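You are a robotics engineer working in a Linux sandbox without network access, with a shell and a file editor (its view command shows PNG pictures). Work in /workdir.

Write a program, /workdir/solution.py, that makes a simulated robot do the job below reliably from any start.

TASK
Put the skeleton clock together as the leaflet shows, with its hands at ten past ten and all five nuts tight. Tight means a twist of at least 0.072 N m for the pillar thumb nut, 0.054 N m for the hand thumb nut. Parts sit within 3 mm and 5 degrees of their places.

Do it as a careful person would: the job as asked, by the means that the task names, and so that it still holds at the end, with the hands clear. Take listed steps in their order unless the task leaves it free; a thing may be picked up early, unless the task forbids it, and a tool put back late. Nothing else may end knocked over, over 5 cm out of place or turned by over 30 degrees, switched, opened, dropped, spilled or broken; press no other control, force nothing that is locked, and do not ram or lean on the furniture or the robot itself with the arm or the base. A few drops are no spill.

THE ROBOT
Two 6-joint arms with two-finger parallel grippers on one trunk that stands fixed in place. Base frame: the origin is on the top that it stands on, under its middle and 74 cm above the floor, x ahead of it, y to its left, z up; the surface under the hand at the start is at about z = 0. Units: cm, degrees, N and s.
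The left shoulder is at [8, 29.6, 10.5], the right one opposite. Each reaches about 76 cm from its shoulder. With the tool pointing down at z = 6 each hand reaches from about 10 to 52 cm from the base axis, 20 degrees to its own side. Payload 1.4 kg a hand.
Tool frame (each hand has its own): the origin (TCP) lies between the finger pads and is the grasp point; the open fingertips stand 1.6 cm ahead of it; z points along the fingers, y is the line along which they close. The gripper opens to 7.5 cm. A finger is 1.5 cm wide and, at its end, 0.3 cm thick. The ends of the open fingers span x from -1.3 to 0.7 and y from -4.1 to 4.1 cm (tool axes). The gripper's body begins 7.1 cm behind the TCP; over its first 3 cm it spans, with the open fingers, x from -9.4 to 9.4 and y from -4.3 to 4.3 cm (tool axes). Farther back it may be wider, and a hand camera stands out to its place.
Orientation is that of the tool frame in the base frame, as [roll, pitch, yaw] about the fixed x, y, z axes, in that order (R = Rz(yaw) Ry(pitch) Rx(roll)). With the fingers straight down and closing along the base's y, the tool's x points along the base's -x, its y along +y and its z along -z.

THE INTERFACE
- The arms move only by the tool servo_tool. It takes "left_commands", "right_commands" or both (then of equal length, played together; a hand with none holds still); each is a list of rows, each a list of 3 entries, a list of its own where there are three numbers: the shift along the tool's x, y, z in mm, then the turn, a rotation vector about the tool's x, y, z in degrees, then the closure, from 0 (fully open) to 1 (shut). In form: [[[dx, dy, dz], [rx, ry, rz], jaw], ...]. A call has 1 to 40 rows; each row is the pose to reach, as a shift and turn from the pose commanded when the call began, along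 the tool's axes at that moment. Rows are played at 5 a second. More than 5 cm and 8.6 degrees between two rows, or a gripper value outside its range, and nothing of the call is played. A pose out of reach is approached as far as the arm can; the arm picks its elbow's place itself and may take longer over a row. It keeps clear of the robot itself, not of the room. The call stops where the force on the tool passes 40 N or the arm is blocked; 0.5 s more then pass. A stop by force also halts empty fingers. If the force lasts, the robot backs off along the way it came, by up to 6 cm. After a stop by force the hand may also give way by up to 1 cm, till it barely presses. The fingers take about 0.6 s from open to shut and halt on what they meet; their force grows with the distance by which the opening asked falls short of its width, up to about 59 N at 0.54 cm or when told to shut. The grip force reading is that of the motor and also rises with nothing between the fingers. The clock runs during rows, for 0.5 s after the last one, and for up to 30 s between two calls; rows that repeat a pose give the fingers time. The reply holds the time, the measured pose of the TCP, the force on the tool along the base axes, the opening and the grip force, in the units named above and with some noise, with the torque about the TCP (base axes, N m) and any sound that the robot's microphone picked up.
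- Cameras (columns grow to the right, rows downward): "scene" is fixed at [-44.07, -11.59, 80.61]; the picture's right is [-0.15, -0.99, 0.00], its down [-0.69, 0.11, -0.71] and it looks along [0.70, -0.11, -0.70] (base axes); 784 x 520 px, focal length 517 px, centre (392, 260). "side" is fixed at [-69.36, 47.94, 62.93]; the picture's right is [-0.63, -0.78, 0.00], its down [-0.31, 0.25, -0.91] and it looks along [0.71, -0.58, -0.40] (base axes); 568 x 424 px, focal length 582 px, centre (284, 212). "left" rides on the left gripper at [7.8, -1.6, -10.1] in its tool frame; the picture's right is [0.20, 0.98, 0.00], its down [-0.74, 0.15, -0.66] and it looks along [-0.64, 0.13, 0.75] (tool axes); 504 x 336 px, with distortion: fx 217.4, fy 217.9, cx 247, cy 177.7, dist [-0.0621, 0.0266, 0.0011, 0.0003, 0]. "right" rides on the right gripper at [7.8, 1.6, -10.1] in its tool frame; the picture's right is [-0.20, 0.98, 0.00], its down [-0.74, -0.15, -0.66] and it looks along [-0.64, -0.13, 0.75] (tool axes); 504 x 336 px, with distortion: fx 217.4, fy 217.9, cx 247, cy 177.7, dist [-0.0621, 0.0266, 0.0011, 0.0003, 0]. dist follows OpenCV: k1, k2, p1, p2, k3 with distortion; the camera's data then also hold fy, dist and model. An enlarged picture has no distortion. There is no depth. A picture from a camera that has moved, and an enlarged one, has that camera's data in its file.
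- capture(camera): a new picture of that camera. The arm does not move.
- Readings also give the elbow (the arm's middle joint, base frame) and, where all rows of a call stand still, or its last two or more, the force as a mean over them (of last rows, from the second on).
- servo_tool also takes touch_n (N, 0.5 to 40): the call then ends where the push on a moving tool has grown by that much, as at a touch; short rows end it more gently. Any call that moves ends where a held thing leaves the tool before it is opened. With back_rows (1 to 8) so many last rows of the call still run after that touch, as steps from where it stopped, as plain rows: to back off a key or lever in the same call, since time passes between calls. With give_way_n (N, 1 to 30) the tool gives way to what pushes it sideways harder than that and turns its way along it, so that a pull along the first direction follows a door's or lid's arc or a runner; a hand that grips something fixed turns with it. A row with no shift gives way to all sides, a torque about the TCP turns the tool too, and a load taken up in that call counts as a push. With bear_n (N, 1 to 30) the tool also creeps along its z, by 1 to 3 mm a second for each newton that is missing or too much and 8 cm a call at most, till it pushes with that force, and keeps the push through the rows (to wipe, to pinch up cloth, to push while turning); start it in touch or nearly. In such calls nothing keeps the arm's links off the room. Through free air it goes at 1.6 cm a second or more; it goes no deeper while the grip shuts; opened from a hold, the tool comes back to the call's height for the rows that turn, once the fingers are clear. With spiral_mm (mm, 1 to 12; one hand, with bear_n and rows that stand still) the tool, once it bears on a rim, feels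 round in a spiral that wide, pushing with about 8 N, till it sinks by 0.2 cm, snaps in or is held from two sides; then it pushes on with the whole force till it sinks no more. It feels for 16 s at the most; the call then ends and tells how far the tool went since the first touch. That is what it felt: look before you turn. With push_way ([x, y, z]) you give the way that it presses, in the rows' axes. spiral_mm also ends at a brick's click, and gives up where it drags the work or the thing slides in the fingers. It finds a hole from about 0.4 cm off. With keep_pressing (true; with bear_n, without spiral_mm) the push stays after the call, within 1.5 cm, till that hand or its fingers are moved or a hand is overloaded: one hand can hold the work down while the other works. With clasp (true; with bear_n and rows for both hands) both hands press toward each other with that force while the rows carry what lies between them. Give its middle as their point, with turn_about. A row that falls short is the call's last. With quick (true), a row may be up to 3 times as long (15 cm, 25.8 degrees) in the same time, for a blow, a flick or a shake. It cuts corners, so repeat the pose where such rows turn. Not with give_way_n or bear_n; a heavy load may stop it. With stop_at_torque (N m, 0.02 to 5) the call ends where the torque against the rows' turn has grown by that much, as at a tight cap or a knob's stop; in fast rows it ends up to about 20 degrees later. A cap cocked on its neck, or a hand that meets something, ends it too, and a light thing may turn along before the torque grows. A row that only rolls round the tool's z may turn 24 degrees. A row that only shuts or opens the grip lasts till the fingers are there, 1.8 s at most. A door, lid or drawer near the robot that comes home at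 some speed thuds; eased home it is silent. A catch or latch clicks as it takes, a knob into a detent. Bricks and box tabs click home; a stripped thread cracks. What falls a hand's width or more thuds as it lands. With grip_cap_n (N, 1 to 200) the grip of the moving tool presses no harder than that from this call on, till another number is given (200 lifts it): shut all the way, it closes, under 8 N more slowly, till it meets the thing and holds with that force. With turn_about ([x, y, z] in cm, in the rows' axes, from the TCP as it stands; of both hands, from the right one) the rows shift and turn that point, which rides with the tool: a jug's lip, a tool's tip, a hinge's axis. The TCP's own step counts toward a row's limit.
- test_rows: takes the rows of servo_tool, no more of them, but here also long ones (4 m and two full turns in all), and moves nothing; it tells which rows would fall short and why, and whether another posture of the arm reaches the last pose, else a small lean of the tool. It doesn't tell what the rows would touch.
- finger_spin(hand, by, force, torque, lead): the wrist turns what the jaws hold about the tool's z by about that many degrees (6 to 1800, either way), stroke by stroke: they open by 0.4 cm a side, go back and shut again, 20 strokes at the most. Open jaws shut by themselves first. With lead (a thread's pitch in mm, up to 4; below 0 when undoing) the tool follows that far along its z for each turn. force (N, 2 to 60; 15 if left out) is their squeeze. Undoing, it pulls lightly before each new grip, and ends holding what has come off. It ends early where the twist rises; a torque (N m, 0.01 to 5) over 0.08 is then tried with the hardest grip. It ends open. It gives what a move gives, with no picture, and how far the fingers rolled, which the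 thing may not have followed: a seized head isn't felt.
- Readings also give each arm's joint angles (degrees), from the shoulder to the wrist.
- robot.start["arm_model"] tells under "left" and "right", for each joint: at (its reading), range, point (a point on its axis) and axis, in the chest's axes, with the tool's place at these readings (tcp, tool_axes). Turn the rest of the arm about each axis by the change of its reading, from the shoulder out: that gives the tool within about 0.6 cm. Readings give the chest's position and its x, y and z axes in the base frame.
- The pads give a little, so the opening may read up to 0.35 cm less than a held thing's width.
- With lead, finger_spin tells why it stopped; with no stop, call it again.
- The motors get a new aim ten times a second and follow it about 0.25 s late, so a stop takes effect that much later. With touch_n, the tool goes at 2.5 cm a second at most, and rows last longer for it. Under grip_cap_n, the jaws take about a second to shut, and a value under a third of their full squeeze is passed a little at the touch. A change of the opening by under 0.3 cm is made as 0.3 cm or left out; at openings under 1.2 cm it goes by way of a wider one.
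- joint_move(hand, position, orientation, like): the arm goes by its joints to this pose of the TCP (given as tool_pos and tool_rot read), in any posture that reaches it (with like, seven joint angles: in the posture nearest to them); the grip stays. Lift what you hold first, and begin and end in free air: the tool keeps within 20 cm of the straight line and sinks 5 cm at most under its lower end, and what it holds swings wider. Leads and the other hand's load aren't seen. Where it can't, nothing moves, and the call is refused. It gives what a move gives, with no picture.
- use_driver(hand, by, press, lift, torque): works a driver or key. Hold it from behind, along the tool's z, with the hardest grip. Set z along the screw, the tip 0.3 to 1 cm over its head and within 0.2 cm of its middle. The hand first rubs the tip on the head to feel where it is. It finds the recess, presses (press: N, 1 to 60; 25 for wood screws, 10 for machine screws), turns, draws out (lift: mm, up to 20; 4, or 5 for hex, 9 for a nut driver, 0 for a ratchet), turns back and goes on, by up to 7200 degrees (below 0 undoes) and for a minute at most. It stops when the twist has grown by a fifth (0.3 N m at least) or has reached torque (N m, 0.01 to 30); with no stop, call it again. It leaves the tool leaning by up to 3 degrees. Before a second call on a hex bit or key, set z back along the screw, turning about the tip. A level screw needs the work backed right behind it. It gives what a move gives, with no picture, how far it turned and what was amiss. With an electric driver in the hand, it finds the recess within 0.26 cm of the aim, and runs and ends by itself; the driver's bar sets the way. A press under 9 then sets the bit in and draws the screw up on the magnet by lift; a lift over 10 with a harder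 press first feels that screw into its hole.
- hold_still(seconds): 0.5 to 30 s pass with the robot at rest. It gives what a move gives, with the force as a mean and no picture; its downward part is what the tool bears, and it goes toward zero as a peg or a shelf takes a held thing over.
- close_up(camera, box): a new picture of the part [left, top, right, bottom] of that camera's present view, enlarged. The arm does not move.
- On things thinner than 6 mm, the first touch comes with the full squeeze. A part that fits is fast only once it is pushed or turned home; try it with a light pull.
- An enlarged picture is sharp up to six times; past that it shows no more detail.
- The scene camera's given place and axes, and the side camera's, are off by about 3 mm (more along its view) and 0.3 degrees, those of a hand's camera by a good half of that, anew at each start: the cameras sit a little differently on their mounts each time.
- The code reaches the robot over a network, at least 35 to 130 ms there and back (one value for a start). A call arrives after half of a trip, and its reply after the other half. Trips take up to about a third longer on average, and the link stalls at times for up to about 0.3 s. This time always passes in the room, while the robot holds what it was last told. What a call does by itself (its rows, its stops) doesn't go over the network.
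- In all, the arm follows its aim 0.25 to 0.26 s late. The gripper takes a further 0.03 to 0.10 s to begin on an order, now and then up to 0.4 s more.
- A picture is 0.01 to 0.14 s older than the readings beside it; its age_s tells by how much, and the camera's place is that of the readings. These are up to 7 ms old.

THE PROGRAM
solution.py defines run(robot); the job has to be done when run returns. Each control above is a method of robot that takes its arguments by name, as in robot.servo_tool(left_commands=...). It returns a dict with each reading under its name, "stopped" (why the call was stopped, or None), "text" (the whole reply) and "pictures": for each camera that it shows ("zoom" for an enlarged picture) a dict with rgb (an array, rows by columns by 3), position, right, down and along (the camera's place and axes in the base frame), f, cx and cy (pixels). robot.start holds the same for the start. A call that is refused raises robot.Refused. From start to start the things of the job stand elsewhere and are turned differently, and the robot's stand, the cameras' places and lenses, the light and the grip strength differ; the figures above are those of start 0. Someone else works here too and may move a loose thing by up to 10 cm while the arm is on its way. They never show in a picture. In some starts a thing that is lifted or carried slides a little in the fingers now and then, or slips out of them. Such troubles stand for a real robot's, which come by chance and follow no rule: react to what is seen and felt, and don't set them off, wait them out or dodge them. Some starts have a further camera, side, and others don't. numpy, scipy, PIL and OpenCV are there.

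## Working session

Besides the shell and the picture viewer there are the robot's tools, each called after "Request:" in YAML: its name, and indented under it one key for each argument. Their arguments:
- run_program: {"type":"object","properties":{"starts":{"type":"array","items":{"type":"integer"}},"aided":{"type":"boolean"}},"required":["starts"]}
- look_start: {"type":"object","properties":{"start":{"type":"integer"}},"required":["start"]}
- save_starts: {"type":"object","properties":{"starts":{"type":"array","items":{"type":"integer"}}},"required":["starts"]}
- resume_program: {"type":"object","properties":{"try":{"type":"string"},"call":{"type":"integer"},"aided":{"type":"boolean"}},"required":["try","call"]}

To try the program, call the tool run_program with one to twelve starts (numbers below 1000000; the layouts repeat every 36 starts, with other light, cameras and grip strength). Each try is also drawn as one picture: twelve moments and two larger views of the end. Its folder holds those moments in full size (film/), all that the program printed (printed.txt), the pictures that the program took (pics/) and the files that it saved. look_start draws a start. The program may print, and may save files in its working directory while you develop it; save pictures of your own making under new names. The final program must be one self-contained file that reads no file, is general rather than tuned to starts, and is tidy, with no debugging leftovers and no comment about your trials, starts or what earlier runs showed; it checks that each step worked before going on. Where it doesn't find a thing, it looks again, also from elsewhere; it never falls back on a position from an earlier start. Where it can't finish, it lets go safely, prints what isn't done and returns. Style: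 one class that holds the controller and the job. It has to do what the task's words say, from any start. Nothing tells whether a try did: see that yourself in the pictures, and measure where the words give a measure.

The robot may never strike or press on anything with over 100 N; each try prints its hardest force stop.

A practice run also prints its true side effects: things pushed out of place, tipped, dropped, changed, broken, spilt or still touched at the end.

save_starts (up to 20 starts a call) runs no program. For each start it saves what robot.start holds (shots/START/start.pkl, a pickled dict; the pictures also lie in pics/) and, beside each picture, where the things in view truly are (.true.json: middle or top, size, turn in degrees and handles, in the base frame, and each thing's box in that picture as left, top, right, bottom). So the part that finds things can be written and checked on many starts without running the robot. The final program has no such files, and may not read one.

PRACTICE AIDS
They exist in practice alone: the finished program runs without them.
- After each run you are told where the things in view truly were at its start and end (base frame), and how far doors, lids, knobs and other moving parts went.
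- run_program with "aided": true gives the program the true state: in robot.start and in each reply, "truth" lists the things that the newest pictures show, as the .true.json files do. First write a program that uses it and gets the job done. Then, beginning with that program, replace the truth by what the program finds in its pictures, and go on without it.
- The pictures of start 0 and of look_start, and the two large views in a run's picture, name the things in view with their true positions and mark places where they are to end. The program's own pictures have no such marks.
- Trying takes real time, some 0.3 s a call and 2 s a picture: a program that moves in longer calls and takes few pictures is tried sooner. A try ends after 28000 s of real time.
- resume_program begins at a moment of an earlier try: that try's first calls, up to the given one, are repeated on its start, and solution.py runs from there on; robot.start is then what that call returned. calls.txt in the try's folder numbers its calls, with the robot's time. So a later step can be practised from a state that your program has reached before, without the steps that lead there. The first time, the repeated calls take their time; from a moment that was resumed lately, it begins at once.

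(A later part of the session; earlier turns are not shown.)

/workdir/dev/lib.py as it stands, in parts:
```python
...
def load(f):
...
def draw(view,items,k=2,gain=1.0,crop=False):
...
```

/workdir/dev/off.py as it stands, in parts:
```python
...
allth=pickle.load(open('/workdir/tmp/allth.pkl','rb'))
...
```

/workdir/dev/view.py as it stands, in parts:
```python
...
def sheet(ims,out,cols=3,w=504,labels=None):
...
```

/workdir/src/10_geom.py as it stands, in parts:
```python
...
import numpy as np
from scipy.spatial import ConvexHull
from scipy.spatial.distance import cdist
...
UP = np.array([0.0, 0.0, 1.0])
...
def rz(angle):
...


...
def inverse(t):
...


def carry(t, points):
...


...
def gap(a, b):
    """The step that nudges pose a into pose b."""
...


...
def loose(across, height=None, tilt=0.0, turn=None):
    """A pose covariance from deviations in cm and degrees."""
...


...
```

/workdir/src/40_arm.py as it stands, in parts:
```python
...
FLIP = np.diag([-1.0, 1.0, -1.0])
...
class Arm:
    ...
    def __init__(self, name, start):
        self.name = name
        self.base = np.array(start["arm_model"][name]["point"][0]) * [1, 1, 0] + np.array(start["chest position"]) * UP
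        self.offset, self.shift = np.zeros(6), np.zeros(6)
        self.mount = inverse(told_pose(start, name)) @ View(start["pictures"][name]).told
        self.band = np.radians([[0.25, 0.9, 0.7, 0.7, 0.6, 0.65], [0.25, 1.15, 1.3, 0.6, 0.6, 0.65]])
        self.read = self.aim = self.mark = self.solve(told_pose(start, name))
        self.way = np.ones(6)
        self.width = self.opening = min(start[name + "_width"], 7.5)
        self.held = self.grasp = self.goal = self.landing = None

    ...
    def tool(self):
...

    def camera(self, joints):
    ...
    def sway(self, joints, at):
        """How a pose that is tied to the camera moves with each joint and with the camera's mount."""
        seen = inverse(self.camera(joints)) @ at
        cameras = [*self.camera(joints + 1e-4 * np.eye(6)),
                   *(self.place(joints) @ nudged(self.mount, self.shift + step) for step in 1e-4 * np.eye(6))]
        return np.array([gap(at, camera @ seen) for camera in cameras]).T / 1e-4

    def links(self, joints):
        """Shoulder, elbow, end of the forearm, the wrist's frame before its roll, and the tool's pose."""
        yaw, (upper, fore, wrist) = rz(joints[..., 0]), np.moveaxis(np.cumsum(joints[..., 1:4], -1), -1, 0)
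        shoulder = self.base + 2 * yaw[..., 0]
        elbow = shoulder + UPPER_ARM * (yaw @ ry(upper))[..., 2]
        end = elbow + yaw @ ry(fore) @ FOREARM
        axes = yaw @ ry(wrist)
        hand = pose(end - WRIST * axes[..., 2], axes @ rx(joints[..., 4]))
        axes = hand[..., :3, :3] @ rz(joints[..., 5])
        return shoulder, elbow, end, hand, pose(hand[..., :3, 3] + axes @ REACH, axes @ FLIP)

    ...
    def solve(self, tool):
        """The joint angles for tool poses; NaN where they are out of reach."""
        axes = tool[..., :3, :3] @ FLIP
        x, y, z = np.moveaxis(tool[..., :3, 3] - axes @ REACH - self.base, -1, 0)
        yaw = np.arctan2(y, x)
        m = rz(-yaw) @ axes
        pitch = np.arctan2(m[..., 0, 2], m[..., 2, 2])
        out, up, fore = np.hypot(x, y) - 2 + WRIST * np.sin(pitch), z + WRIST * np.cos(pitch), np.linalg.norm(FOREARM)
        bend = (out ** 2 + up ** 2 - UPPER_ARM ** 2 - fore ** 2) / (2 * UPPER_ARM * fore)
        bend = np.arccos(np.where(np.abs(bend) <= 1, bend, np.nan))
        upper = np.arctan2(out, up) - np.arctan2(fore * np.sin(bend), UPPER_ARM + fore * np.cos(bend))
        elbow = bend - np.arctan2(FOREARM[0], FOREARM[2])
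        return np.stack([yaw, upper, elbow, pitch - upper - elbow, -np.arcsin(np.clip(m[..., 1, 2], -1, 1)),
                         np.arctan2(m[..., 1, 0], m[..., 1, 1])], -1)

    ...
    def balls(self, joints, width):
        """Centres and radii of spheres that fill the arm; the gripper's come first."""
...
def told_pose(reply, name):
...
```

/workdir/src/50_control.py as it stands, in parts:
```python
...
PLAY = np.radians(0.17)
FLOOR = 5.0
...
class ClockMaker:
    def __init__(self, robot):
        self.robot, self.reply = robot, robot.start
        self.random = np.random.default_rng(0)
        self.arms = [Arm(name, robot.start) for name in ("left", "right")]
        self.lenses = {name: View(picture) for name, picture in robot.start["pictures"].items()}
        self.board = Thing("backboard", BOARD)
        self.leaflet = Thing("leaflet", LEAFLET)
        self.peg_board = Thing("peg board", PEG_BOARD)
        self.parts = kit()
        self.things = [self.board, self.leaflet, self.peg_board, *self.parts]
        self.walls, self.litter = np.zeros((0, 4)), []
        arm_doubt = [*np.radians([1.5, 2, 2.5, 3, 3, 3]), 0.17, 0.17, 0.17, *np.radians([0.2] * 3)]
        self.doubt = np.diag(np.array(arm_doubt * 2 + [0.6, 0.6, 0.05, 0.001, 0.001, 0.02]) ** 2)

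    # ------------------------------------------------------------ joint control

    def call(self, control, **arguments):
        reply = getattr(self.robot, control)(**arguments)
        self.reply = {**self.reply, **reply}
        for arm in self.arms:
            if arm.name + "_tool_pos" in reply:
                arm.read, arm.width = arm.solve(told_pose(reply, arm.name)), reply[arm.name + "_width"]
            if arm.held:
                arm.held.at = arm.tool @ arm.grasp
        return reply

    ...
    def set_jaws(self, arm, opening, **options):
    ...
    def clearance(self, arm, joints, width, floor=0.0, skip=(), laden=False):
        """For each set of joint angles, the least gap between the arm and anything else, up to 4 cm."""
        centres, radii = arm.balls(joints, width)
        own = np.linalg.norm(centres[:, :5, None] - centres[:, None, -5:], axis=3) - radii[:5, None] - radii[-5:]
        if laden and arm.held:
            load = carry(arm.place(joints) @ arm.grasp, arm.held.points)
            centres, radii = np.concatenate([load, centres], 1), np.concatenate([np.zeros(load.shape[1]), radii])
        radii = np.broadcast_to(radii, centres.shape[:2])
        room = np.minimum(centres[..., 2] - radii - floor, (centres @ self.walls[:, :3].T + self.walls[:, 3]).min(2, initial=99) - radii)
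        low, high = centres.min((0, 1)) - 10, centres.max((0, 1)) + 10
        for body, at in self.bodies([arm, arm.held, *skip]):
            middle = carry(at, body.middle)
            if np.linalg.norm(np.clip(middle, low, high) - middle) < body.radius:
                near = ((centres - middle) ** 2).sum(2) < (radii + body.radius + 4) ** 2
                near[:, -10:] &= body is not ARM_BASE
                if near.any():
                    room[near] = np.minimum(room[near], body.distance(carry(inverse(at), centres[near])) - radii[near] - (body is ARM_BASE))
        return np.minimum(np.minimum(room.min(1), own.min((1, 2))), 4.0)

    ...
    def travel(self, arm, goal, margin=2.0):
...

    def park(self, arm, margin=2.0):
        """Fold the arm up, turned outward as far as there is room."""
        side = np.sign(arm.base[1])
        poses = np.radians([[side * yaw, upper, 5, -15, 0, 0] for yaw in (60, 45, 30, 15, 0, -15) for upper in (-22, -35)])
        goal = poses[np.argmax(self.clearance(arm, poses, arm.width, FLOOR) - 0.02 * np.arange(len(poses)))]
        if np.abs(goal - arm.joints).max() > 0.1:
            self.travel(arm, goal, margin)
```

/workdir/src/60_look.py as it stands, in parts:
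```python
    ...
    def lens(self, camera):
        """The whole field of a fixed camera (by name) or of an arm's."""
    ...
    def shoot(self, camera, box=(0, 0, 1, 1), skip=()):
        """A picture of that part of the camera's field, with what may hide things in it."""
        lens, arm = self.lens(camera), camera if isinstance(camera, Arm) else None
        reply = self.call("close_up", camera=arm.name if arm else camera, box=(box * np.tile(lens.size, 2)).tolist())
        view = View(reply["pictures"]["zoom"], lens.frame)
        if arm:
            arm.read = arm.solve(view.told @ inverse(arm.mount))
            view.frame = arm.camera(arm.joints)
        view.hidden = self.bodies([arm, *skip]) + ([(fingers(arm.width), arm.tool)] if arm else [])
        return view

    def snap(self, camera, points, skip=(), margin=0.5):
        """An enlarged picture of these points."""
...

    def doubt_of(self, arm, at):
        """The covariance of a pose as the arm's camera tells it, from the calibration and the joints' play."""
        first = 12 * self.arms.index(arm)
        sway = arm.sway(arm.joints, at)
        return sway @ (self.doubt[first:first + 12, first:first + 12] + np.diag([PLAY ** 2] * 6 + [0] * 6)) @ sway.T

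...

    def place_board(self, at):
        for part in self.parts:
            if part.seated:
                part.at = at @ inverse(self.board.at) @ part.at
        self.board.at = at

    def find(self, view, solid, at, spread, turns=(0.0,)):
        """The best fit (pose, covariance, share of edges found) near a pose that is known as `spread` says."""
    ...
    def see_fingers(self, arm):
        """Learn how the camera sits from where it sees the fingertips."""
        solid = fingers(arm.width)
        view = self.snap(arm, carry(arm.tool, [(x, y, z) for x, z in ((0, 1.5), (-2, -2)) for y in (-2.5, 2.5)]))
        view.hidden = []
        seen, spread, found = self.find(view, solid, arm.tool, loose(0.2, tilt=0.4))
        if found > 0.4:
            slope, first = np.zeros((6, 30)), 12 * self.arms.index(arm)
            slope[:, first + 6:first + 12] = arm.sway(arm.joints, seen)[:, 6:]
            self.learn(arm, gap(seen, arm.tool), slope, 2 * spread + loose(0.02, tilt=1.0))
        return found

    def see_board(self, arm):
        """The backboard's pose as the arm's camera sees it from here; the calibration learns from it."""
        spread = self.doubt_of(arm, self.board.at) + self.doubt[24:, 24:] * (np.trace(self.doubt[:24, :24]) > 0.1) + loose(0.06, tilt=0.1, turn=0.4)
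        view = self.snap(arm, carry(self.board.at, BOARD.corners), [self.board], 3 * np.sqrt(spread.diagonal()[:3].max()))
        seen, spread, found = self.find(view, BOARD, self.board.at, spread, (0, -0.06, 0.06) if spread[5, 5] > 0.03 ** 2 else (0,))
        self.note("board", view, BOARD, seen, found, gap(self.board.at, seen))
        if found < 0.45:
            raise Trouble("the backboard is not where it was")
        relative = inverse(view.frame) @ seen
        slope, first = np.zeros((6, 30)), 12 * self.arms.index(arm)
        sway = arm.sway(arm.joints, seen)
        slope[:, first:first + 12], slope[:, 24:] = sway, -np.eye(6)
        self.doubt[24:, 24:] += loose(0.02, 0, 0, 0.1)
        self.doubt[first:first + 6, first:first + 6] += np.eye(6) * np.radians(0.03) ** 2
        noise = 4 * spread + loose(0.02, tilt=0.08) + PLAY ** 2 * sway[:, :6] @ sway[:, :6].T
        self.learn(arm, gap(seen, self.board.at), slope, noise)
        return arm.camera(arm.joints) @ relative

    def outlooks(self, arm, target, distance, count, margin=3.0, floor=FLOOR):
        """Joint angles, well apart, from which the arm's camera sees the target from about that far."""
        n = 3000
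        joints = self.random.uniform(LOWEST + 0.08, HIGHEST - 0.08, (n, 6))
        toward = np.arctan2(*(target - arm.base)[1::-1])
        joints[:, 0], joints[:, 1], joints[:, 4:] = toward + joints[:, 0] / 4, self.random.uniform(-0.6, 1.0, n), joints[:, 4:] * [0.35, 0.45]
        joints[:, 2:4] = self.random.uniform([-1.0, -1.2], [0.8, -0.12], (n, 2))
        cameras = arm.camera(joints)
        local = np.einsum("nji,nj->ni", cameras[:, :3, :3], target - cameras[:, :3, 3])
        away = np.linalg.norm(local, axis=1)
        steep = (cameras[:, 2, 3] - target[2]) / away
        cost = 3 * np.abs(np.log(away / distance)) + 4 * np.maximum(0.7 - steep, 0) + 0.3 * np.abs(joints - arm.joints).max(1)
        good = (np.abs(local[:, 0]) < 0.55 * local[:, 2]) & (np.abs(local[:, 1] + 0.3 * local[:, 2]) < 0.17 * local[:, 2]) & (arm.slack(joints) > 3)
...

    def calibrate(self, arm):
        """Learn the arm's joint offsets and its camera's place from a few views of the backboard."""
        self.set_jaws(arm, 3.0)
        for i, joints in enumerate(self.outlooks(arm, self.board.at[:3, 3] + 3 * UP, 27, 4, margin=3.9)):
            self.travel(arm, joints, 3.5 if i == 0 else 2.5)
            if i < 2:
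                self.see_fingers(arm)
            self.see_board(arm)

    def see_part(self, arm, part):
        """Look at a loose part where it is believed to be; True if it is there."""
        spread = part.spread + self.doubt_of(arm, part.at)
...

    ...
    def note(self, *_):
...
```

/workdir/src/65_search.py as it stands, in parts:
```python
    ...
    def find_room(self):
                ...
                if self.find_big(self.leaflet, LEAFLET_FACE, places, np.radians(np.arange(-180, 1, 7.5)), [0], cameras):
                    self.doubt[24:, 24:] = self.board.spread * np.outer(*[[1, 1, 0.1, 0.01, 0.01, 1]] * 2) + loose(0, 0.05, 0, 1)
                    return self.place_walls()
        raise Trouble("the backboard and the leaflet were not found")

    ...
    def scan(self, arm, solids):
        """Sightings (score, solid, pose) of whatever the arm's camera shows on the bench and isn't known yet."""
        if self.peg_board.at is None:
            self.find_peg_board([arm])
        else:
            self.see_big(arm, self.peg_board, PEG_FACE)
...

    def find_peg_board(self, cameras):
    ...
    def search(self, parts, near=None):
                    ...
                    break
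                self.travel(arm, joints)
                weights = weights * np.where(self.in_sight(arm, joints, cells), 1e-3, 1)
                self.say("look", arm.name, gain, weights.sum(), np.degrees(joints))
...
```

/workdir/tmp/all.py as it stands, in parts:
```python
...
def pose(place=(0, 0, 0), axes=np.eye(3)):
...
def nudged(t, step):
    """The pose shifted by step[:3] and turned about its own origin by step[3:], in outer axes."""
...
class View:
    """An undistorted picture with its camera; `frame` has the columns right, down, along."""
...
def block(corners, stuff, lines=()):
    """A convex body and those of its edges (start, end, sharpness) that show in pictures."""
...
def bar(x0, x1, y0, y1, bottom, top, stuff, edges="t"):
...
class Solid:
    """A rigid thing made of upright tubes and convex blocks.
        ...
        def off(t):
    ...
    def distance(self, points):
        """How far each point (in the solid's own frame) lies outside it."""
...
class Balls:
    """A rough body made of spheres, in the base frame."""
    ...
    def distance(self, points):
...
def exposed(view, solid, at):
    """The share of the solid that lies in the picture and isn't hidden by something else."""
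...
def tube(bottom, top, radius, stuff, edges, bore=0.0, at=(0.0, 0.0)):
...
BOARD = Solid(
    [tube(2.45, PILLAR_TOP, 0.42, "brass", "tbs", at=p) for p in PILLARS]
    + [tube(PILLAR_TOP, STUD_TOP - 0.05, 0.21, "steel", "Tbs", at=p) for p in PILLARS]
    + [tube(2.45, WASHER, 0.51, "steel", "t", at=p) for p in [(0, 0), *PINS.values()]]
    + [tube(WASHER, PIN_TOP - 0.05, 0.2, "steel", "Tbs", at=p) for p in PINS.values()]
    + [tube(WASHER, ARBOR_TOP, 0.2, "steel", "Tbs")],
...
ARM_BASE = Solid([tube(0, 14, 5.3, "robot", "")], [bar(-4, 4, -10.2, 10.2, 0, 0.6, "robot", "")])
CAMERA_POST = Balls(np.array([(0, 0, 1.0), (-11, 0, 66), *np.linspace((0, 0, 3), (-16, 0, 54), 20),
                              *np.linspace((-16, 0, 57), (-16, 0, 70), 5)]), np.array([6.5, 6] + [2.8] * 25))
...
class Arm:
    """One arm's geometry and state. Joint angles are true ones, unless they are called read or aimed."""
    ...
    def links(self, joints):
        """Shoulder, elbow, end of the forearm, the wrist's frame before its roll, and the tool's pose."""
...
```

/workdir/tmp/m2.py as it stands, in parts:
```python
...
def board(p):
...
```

```bash
cd /workdir && python3 - <<'E'
exec(open('/workdir/dev/off.py').read())
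ims=[]
S=Solid([tube(0,4,4,'r','tbs')],[bar(-4,4,-10.2,10.2,0,.6,'r','t')]); P=Solid([tube(0,3,5.5,'r','tbs')])
for st,x in ((33,[-.5,-.2,-.25,.1,-.85,3.0]),(3,[1.7,.3,-1,-.2,-1.5,-.55])):
    v=View(pickle.load(open(f'shots/{st}/start.pkl','rb'))['pictures']['scene']); T=nudged(np.eye(4),np.array(x)/[1,1,1,57.3,57.3,57.3])
    it=[(s,t@pose((bx,y,0)),col) for s,bx,y in((S,6,30),(S,6,-30),(P,0,0)) for t,col in((np.eye(4),(255,0,255)),(T,(255,255,0)))]
    ims.append(draw(v,it,k=2.5,crop=True))
sheet(ims,'tmp/a.png',1,1300)
im=cv2.imread('tmp/a.png'); cv2.imwrite('tmp/a.png',im[im.max((1,2))>0])
E
```

```text
(no output)
```

View /workdir/tmp/a.png

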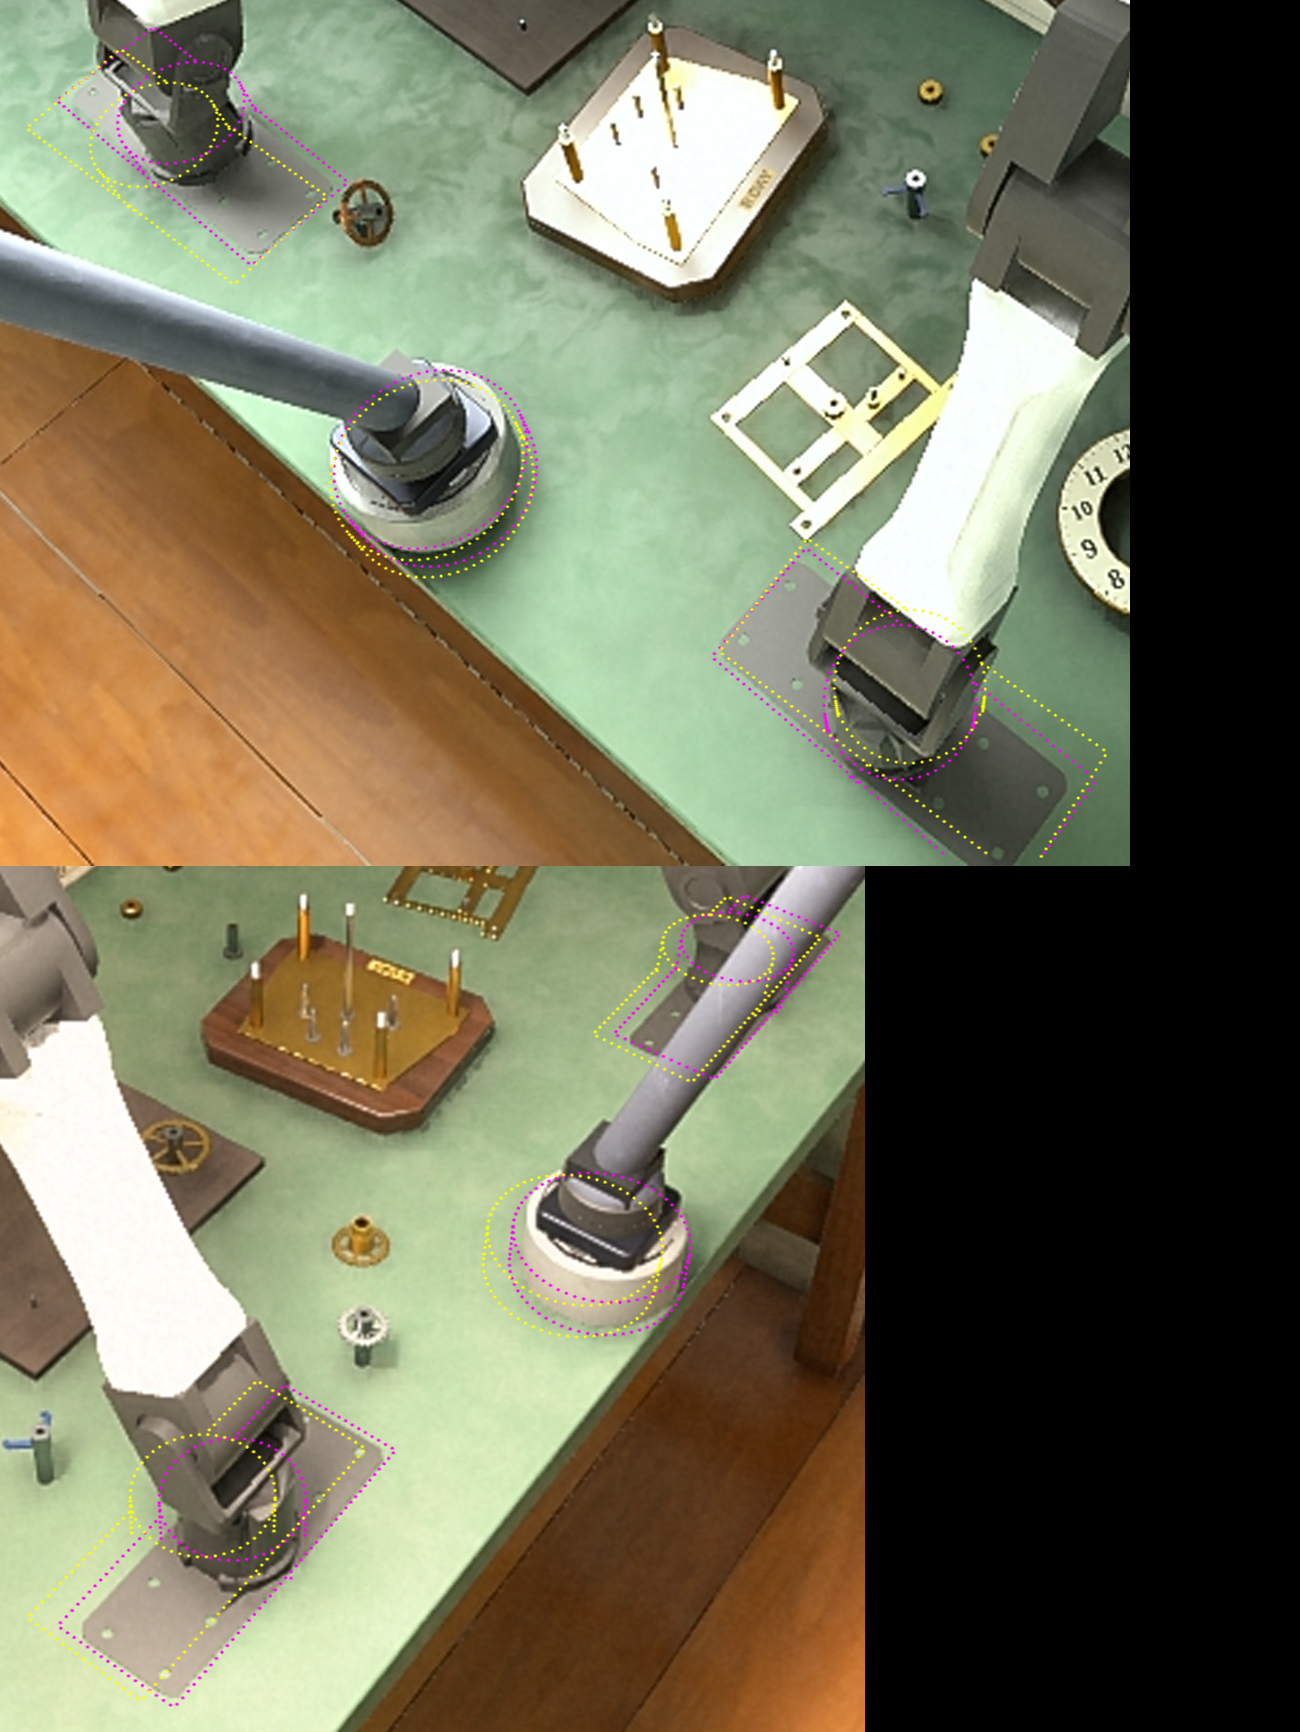

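```bash
cd /workdir && python3 - <<'E'
exec(open('/workdir/dev/off.py').read())
for st in (0,4,29,33,20,3):
    d=pickle.load(open(f'shots/{st}/start.pkl','rb'))
    for n in('left','right'):
        a=Arm(n,d); L=a.links(a.read); print(st,n,np.degrees(a.read).round(1),d[n+'_joint angles'],'elbow diff',L[1]-d[n+'_elbow'],'model tcp',np.array(d['arm_model'][n]['tcp'])+d['chest position']-d[n+'_tool_pos'])
D=pickle.load(open('runs/035_start33/cal.pkl','rb'))
for o in D[:68:7]: print(np.degrees(o['read']).round(1),o['told'])
E
```

```text
0 left [-11.6   4.   10.4 -13.8  -0.6  11. ] [11.6, 4.0, 0.0, 100.4, 76.2, 89.4, 10.9] elbow diff [-0.04  0.04  0.09] model tcp [0.   0.01 0.03]
0 right [-62.4  22.2 -10.3 -11.8  -0.5  61.4] [-62.5, 22.2, 0.0, 79.6, 78.3, 90.5, -61.5] elbow diff [ 0.03 -0.01  0.07] model tcp [-0.01 -0.01  0.03]
4 left [ -0.5  25.1 -13.7 -10.7  -0.7   0.7] [0.5, 25.1, 0.0, 76.3, 79.3, 89.3, 0.7] elbow diff [ 0.02 -0.02 -0.01] model tcp [ 0.   -0.02  0.01]
4 right [  0.4  26.  -16.5  -8.2   0.7  -0.7] [0.4, 26.0, 0.0, 73.5, 81.7, 89.3, 0.8] elbow diff [-0.02  0.01  0.02] model tcp [ 0.    0.   -0.01]
29 left [ -0.5  25.1 -13.6 -10.8  -0.6   0.8] [0.5, 25.2, 0.0, 76.2, 79.4, 89.4, 0.8] elbow diff [-0.01 -0.04  0.05] model tcp [0.02 0.02 0.02]
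29 right [  0.5  25.9 -16.4  -8.3   0.6  -0.9] [0.5, 26.0, 0.0, 73.5, 81.8, 89.4, 0.8] elbow diff [-0.05  0.01  0.09] model tcp [0.   0.   0.03]
33 left [ -0.5  25.2 -15.6  -9.3  -0.7   0.7] [0.5, 25.2, 0.0, 74.6, 80.5, 89.3, 0.7] elbow diff [ 0.05 -0.01 -0.05] model tcp [-0.01  0.   -0.04]
33 right [  0.3  25.8 -16.5  -8.4   0.7  -0.7] [0.4, 25.8, 0.0, 73.6, 81.6, 89.3, 0.8] elbow diff [ 0.01 -0.03 -0.06] model tcp [ 0.01  0.02 -0.04]
20 left [ -0.5  25.1 -13.5 -10.8  -0.8   0.8] [0.5, 25.1, 0.0, 76.5, 79.2, 89.2, 0.8] elbow diff [ 0.03 -0.    0.01] model tcp [-0.02  0.01  0.02]
20 right [  0.5  26.  -16.6  -8.4   0.7  -0.7] [0.5, 26.0, 0.0, 73.4, 81.6, 89.3, 0.7] elbow diff [-0.    0.04  0.03] model tcp [0.   0.01 0.  ]
3 left [ -0.6  25.2 -13.9 -10.7  -0.6   0.8] [0.6, 25.2, 0.0, 76.1, 79.3, 89.4, 0.8] elbow diff [ 0.03 -0.03 -0.02] model tcp [ 0.02 -0.01 -0.03]
3 right [  0.4  25.9 -16.5  -8.5   0.6  -0.7] [0.4, 26.0, 0.0, 73.5, 81.6, 89.4, 0.7] elbow diff [-0.08  0.01  0.03] model tcp [0.01 0.01 0.  ]
[-49.6 -31.4  21.3  -7.6  -1.5  10.5] [49.5, -31.6, 0.0, 111.5, 82.3, 88.5, 10.3]
[-71.8  11.9   2.2 -17.1  12.4  -6.1] [71.7, 11.6, 0.0, 92.7, 72.5, 102.4, -6.1]
[-41.1 -32.5  12.3 -16.1 -24.5  47.8] [41.0, -32.5, 0.0, 102.4, 73.9, 65.5, 47.7]
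[-18.7  -0.5  15.7 -15.8 -22.7  -0.2] [18.8, -0.6, 0.0, 105.8, 74.1, 67.4, -0.3]
[-24.3 -24.2  21.6 -11.8 -22.8   4.8] [24.3, -24.3, 0.0, 111.8, 78.1, 67.2, 4.8]
[ 41.7 -11.2  31.8 -50.5  20.1 -34.3] [41.7, -11.1, 0.0, 121.7, 39.5, 69.9, 34.1]
[ 39.3  24.1 -20.2 -10.4  23.1  17.9] [39.3, 24.2, 0.0, 69.7, 79.6, 67.0, -18.0]
[ 38.3 -13.8  10.6 -16.9  27.4  48. ] [38.4, -13.7, 0.0, 100.6, 73.0, 62.8, -47.8]
[ 88.9 -26.7  15.9 -17.8 -21.2 -35.5] [88.8, -26.6, 0.0, 105.9, 72.2, 111.0, 35.4]
[ 91.9  -9.8  24.9 -17.5 -19.5  46. ] [91.9, -9.7, 0.0, 114.8, 72.5, 109.5, -46.1]
```

```bash
cd /workdir
python3 - <<'E'
s=open('src/40_arm.py').read()
s=s.replace("self.offset, self.shift = np.zeros(6), np.zeros(6)","self.offset, self.shift, self.stand = np.zeros(6), np.zeros(6), np.eye(4)")
s=s.replace('''        """How a pose that is tied to the camera moves with each joint and with the camera's mount."""''','''        """How a pose that is tied to the camera moves with each joint, the camera's mount and the arm's stand."""''')
s=s.replace('''for step in 1e-4 * np.eye(6))]
        return np.array([gap(at, camera @ seen) for camera in cameras]).T / 1e-4
''','''for step in 1e-4 * np.eye(6)),
                   *(nudged(np.eye(4), step) @ self.camera(joints) for step in 1e-4 * np.eye(6))]
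        return np.array([gap(at, camera @ seen) for camera in cameras]).T / 1e-4
''')
s=s.replace('''        yaw, (upper, fore, wrist) = rz(joints[..., 0]), np.moveaxis(np.cumsum(joints[..., 1:4], -1), -1, 0)
        shoulder = self.base + 2 * yaw[..., 0]
''','''        yaw, (upper, fore, wrist) = self.stand[:3, :3] @ rz(joints[..., 0]), np.moveaxis(np.cumsum(joints[..., 1:4], -1), -1, 0)
        shoulder = carry(self.stand, self.base) + 2 * yaw[..., 0]
''')
s=s.replace('''        axes = tool[..., :3, :3] @ FLIP
''','''        tool = inverse(self.stand) @ tool
        axes = tool[..., :3, :3] @ FLIP
''')
open('src/40_arm.py','w').write(s)
s=open('src/50_control.py').read()
a=s.index("        self.walls, self.litter"); b=s.index("    # ------------------------------------------------------------ joint control")
s=s[:a]+'''        self.walls = np.zeros((0, 4))
        own = block_diag(np.diag(np.radians([1.8, 1.5, 1.5, 3, 2.5, 3]) ** 2), loose(0.17, tilt=0.2), loose(0.3, tilt=0.25))
        shared = block_diag(np.zeros((12, 12)), loose(1.1, 0.6, 1.0, 2.0))
        self.doubt = block_diag(np.block([[own + shared, shared], [shared, own + shared]]), loose(0.02, tilt=0.02))

'''+s[b:]
s=s.replace("arm.solve(told_pose(reply, arm.name))","arm.solve(arm.stand @ told_pose(reply, arm.name))")
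a=s.index("    def park")
s=s[:a]+'''    def park(self, arm, goals=(), margin=2.0):
        """Fold the arm up, turned outward as far as there is room, and clear of the other arm's next joint angles."""
        side, other = np.sign(arm.base[1]), self.arms[1 - self.arms.index(arm)]
        poses = np.radians([[side * yaw, upper, 5, -15, 0, 0] for yaw in (60, 45, 80, 30, 100, 15, 0, -15, -40) for upper in (-22, -35)])
        merit = self.clearance(arm, poses, arm.width, FLOOR) - 0.02 * np.arange(len(poses))
        centres, radii = arm.balls(poses, arm.width)
        for goal in goals:
            room = Balls(*other.balls(goal, other.width)).distance(centres.reshape(-1, 3)).reshape(centres.shape[:2]) - radii
            merit = np.minimum(merit, room.min(1) / 2.5)
        goal = poses[np.argmax(merit + 0.5 * (np.abs(poses - arm.joints).max(1) < 0.1))]
        if np.abs(goal - arm.joints).max() > 0.1:
            self.travel(arm, goal, margin)

    def make_way(self, arm, *goals):
        self.park(self.arms[1 - self.arms.index(arm)], goals)
'''
s=s.replace("- radii[near] - (body is ARM_BASE))","- radii[near] - wary)")
s=s.replace("""                near[:, -10:] &= body is not ARM_BASE
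""","""                near[:, -10:] &= body is not ARM_BASE
                wary = 1.0 * (body is ARM_BASE) + 2.5 * (isinstance(body, Balls) and body is not CAMERA_POST)
""").replace("(radii + body.radius + 4) ** 2","(radii + body.radius + 6.5) ** 2").replace("centres.min((0, 1)) - 10, centres.max((0, 1)) + 10","centres.min((0, 1)) - 12, centres.max((0, 1)) + 12")
open('src/50_control.py','w').write(s)
s=open('src/10_geom.py').read()
s=s.replace("from scipy.spatial import ConvexHull","from scipy.linalg import block_diag\nfrom scipy.spatial import ConvexHull")
open('src/10_geom.py','w').write(s)
s=open('src/60_look.py').read()
s=s.replace("arm.solve(view.told @ inverse(arm.mount))","arm.solve(arm.stand @ view.told @ inverse(arm.mount))")
a=s.index("    def doubt_of"); b=s.index("    def place_board")
s=s[:a]+'''    def slope_of(self, arm, at):
        """How a pose that the arm's camera tells depends on what is being learnt, and its covariance from the joints' play."""
        slope, first, sway = np.zeros((6, 42)), 18 * self.arms.index(arm), arm.sway(arm.joints, at)
        slope[:, first:first + 18] = sway
        return slope, PLAY ** 2 * sway[:, :6] @ sway[:, :6].T

    def doubt_of(self, arm, at):
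        slope, play = self.slope_of(arm, at)
        return slope @ self.doubt @ slope.T + play

    def learn(self, miss, slope, noise):
        """A Kalman step for both arms' joint offsets, camera mounts and stands and for the backboard's pose."""
        gain = self.doubt @ slope.T @ np.linalg.inv(slope @ self.doubt @ slope.T + noise)
        step = gain @ miss
        for arm, (offset, shift, stand) in zip(self.arms, step[:36].reshape(2, 3, 6)):
            arm.offset, arm.shift, arm.stand = arm.offset + offset, arm.shift + shift, nudged(np.eye(4), stand) @ arm.stand
        self.doubt = self.doubt - gain @ slope @ self.doubt
        self.place_board(nudged(self.board.at, step[36:]))

'''+s[b:]
s=s.replace('''            slope, first = np.zeros((6, 30)), 12 * self.arms.index(arm)
            slope[:, first + 6:first + 12] = arm.sway(arm.joints, seen)[:, 6:]
            self.learn(arm, gap(seen, arm.tool), slope, 2 * spread + loose(0.02, tilt=1.0))
''','''            slope = self.slope_of(arm, seen)[0] * (np.arange(42) % 18 // 6 == 1)
            self.learn(gap(seen, arm.tool), slope, 2 * spread + loose(0.02, tilt=1.0))
''')
a=s.index("    def see_board"); b=s.index("    def outlooks")
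s=s[:a]+'''    def see_board(self, arm):
        """The backboard's pose as the arm's camera sees it from here, or None; the calibration learns from it."""
        slope, play = self.slope_of(arm, self.board.at)
        slope[:, 36:] = -np.eye(6)
        spread = slope @ self.doubt @ slope.T + play + loose(0.06, tilt=0.1, turn=0.4)
        view = self.snap(arm, carry(self.board.at, BOARD.corners), [self.board], 3 * np.sqrt(spread.diagonal()[:3].max()))
        seen, spread, found = self.find(view, BOARD, self.board.at, spread, (0, -0.06, 0.06) if spread[5, 5] > 0.03 ** 2 else (0,))
        self.note("board", view, BOARD, seen, found, gap(self.board.at, seen))
        if found < 0.45:
            return None
        first = 18 * self.arms.index(arm)
        self.doubt[36:, 36:] += loose(0.015, 0, 0, 0.07)
        self.doubt[first:first + 6, first:first + 6] += np.eye(6) * np.radians(0.02) ** 2
        self.learn(gap(seen, self.board.at), slope, 4 * spread + loose(0.02, tilt=0.08) + play)
        return arm.camera(arm.joints) @ inverse(view.frame) @ seen

'''+s[b:]
a=s.index("    def calibrate"); b=s.index("    def see_part")
s=s[:a]+'''    def calibrate(self, arm):
        """Learn the arm's errors and its camera's place from views of the backboard."""
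        self.set_jaws(arm, 3.0)
        views = [joints for away in (27, 40) for joints in self.outlooks(arm, self.board.at[:3, 3] + 3 * UP, away, 4, margin=3.9)]
        for i, joints in enumerate(views):
            self.travel(arm, joints, 3.5 if i == 0 else 2.5)
            if i < 2:
                self.see_fingers(arm)
            self.see_board(arm)

'''+s[b:]
open('src/60_look.py','w').write(s)
s=open('src/65_search.py').read()
s=s.replace("                    self.doubt[24:, 24:] = self.board.spread * np.outer(*[[1, 1, 0.1, 0.01, 0.01, 1]] * 2) + loose(0, 0.05, 0, 1)\n","")
s=s.replace("                self.travel(arm, joints)\n                weights","                self.make_way(arm, joints)\n                self.travel(arm, joints)\n                weights")
s=s.replace("""        if self.peg_board.at is None:
            self.find_peg_board([arm])
""","""        if exposed(self.lens(arm), BOARD, self.board.at) > 0.8:
            self.see_board(arm)
        if self.peg_board.at is None:
            self.find_peg_board([arm])
""")
open('src/65_search.py','w').write(s)
E
grep -n "self.park(" src/*.py; python3 - <<'E'
exec(open('/workdir/dev/off.py').read())
import collections
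for st in range(36):
    th=allth[st][1:]; P=np.array([t['centre'][:2] for t in th]); R=np.array([min(t['size'][:2])/2 for t in th]); D=cdist(P,P)-R[:,None]-R+np.eye(len(P))*99; i,j=np.unravel_index(D.argmin(),D.shape); print(st,round(D.min(),1),th[i]['name'][:8],th[j]['name'][:8],end=' | ')
E
```

```text
src/50_control.py:218:        self.park(self.arms[1 - self.arms.index(arm)], goals)
src/80_job.py:100:            self.park(self.arms[1 - self.arms.index(arm)])
src/80_job.py:138:        self.park(self.arms[1 - self.arms.index(arm)])
0 4.3 pillar t clock fr | 1 2.3 copper c minute w | 2 2.3 hour whe pillar t | 3 4.1 pillar t pillar t | 4 4.6 mainspri copper c | 5 2.9 pillar t pillar t | 6 2.5 minute w large cl | 7 3.4 clock fr minute w | 8 2.9 pillar t pillar t | 9 3.7 copper c minute w | 10 3.3 cannon p large cl | 11 3.5 cannon p copper c | 12 2.3 pillar t pillar t | 13 3.2 pillar t pillar t | 14 4.2 large cl hour whe | 15 3.0 large cl hour whe | 16 3.0 pillar t pillar t | 17 4.1 copper c escape w | 18 3.1 cannon p minute w | 19 3.0 pillar t pillar t | 20 4.4 cannon p hour whe | 21 2.9 pillar t pillar t | 22 3.1 clock an pillar t | 23 5.0 clock an pillar t | 24 5.6 large cl hour whe | 25 3.5 pillar t pillar t | 26 2.8 pillar t pillar t | 27 2.5 pillar t pillar t | 28 3.1 cannon p minute w | 29 3.9 mainspri escape w | 30 4.9 hour whe mainspri | 31 2.4 mainspri escape w | 32 2.5 pillar t pillar t | 33 2.2 pillar t pillar t | 34 3.6 pillar t pillar t | 35 3.3 pillar t pillar t | 
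```

```bash
cd /workdir; ls; wc -l src/*.py dev/*.py
```

```text
__pycache__
dev
pics
runs
shots
solution.py
src
start0
tmp
   114 src/10_geom.py
   399 src/20_vision.py
   136 src/30_shapes.py
   124 src/40_arm.py
   218 src/50_control.py
   150 src/60_look.py
   211 src/65_search.py
    83 src/70_plan.py
   175 src/80_job.py
    96 dev/base.py
    16 dev/cmp.py
    22 dev/e1.py
    42 dev/e2.py
    36 dev/e3.py
    22 dev/e4.py
    11 dev/e5.py
    15 dev/e6.py
    15 dev/e7.py
    17 dev/e8.py
    21 dev/fake.py
    67 dev/harness.py
    62 dev/lib.py
    14 dev/off.py
    25 dev/p1.py
     8 dev/p2.py
     5 dev/p3.py
    13 dev/p4.py
    22 dev/p5.py
    14 dev/view.py
  2153 total
```

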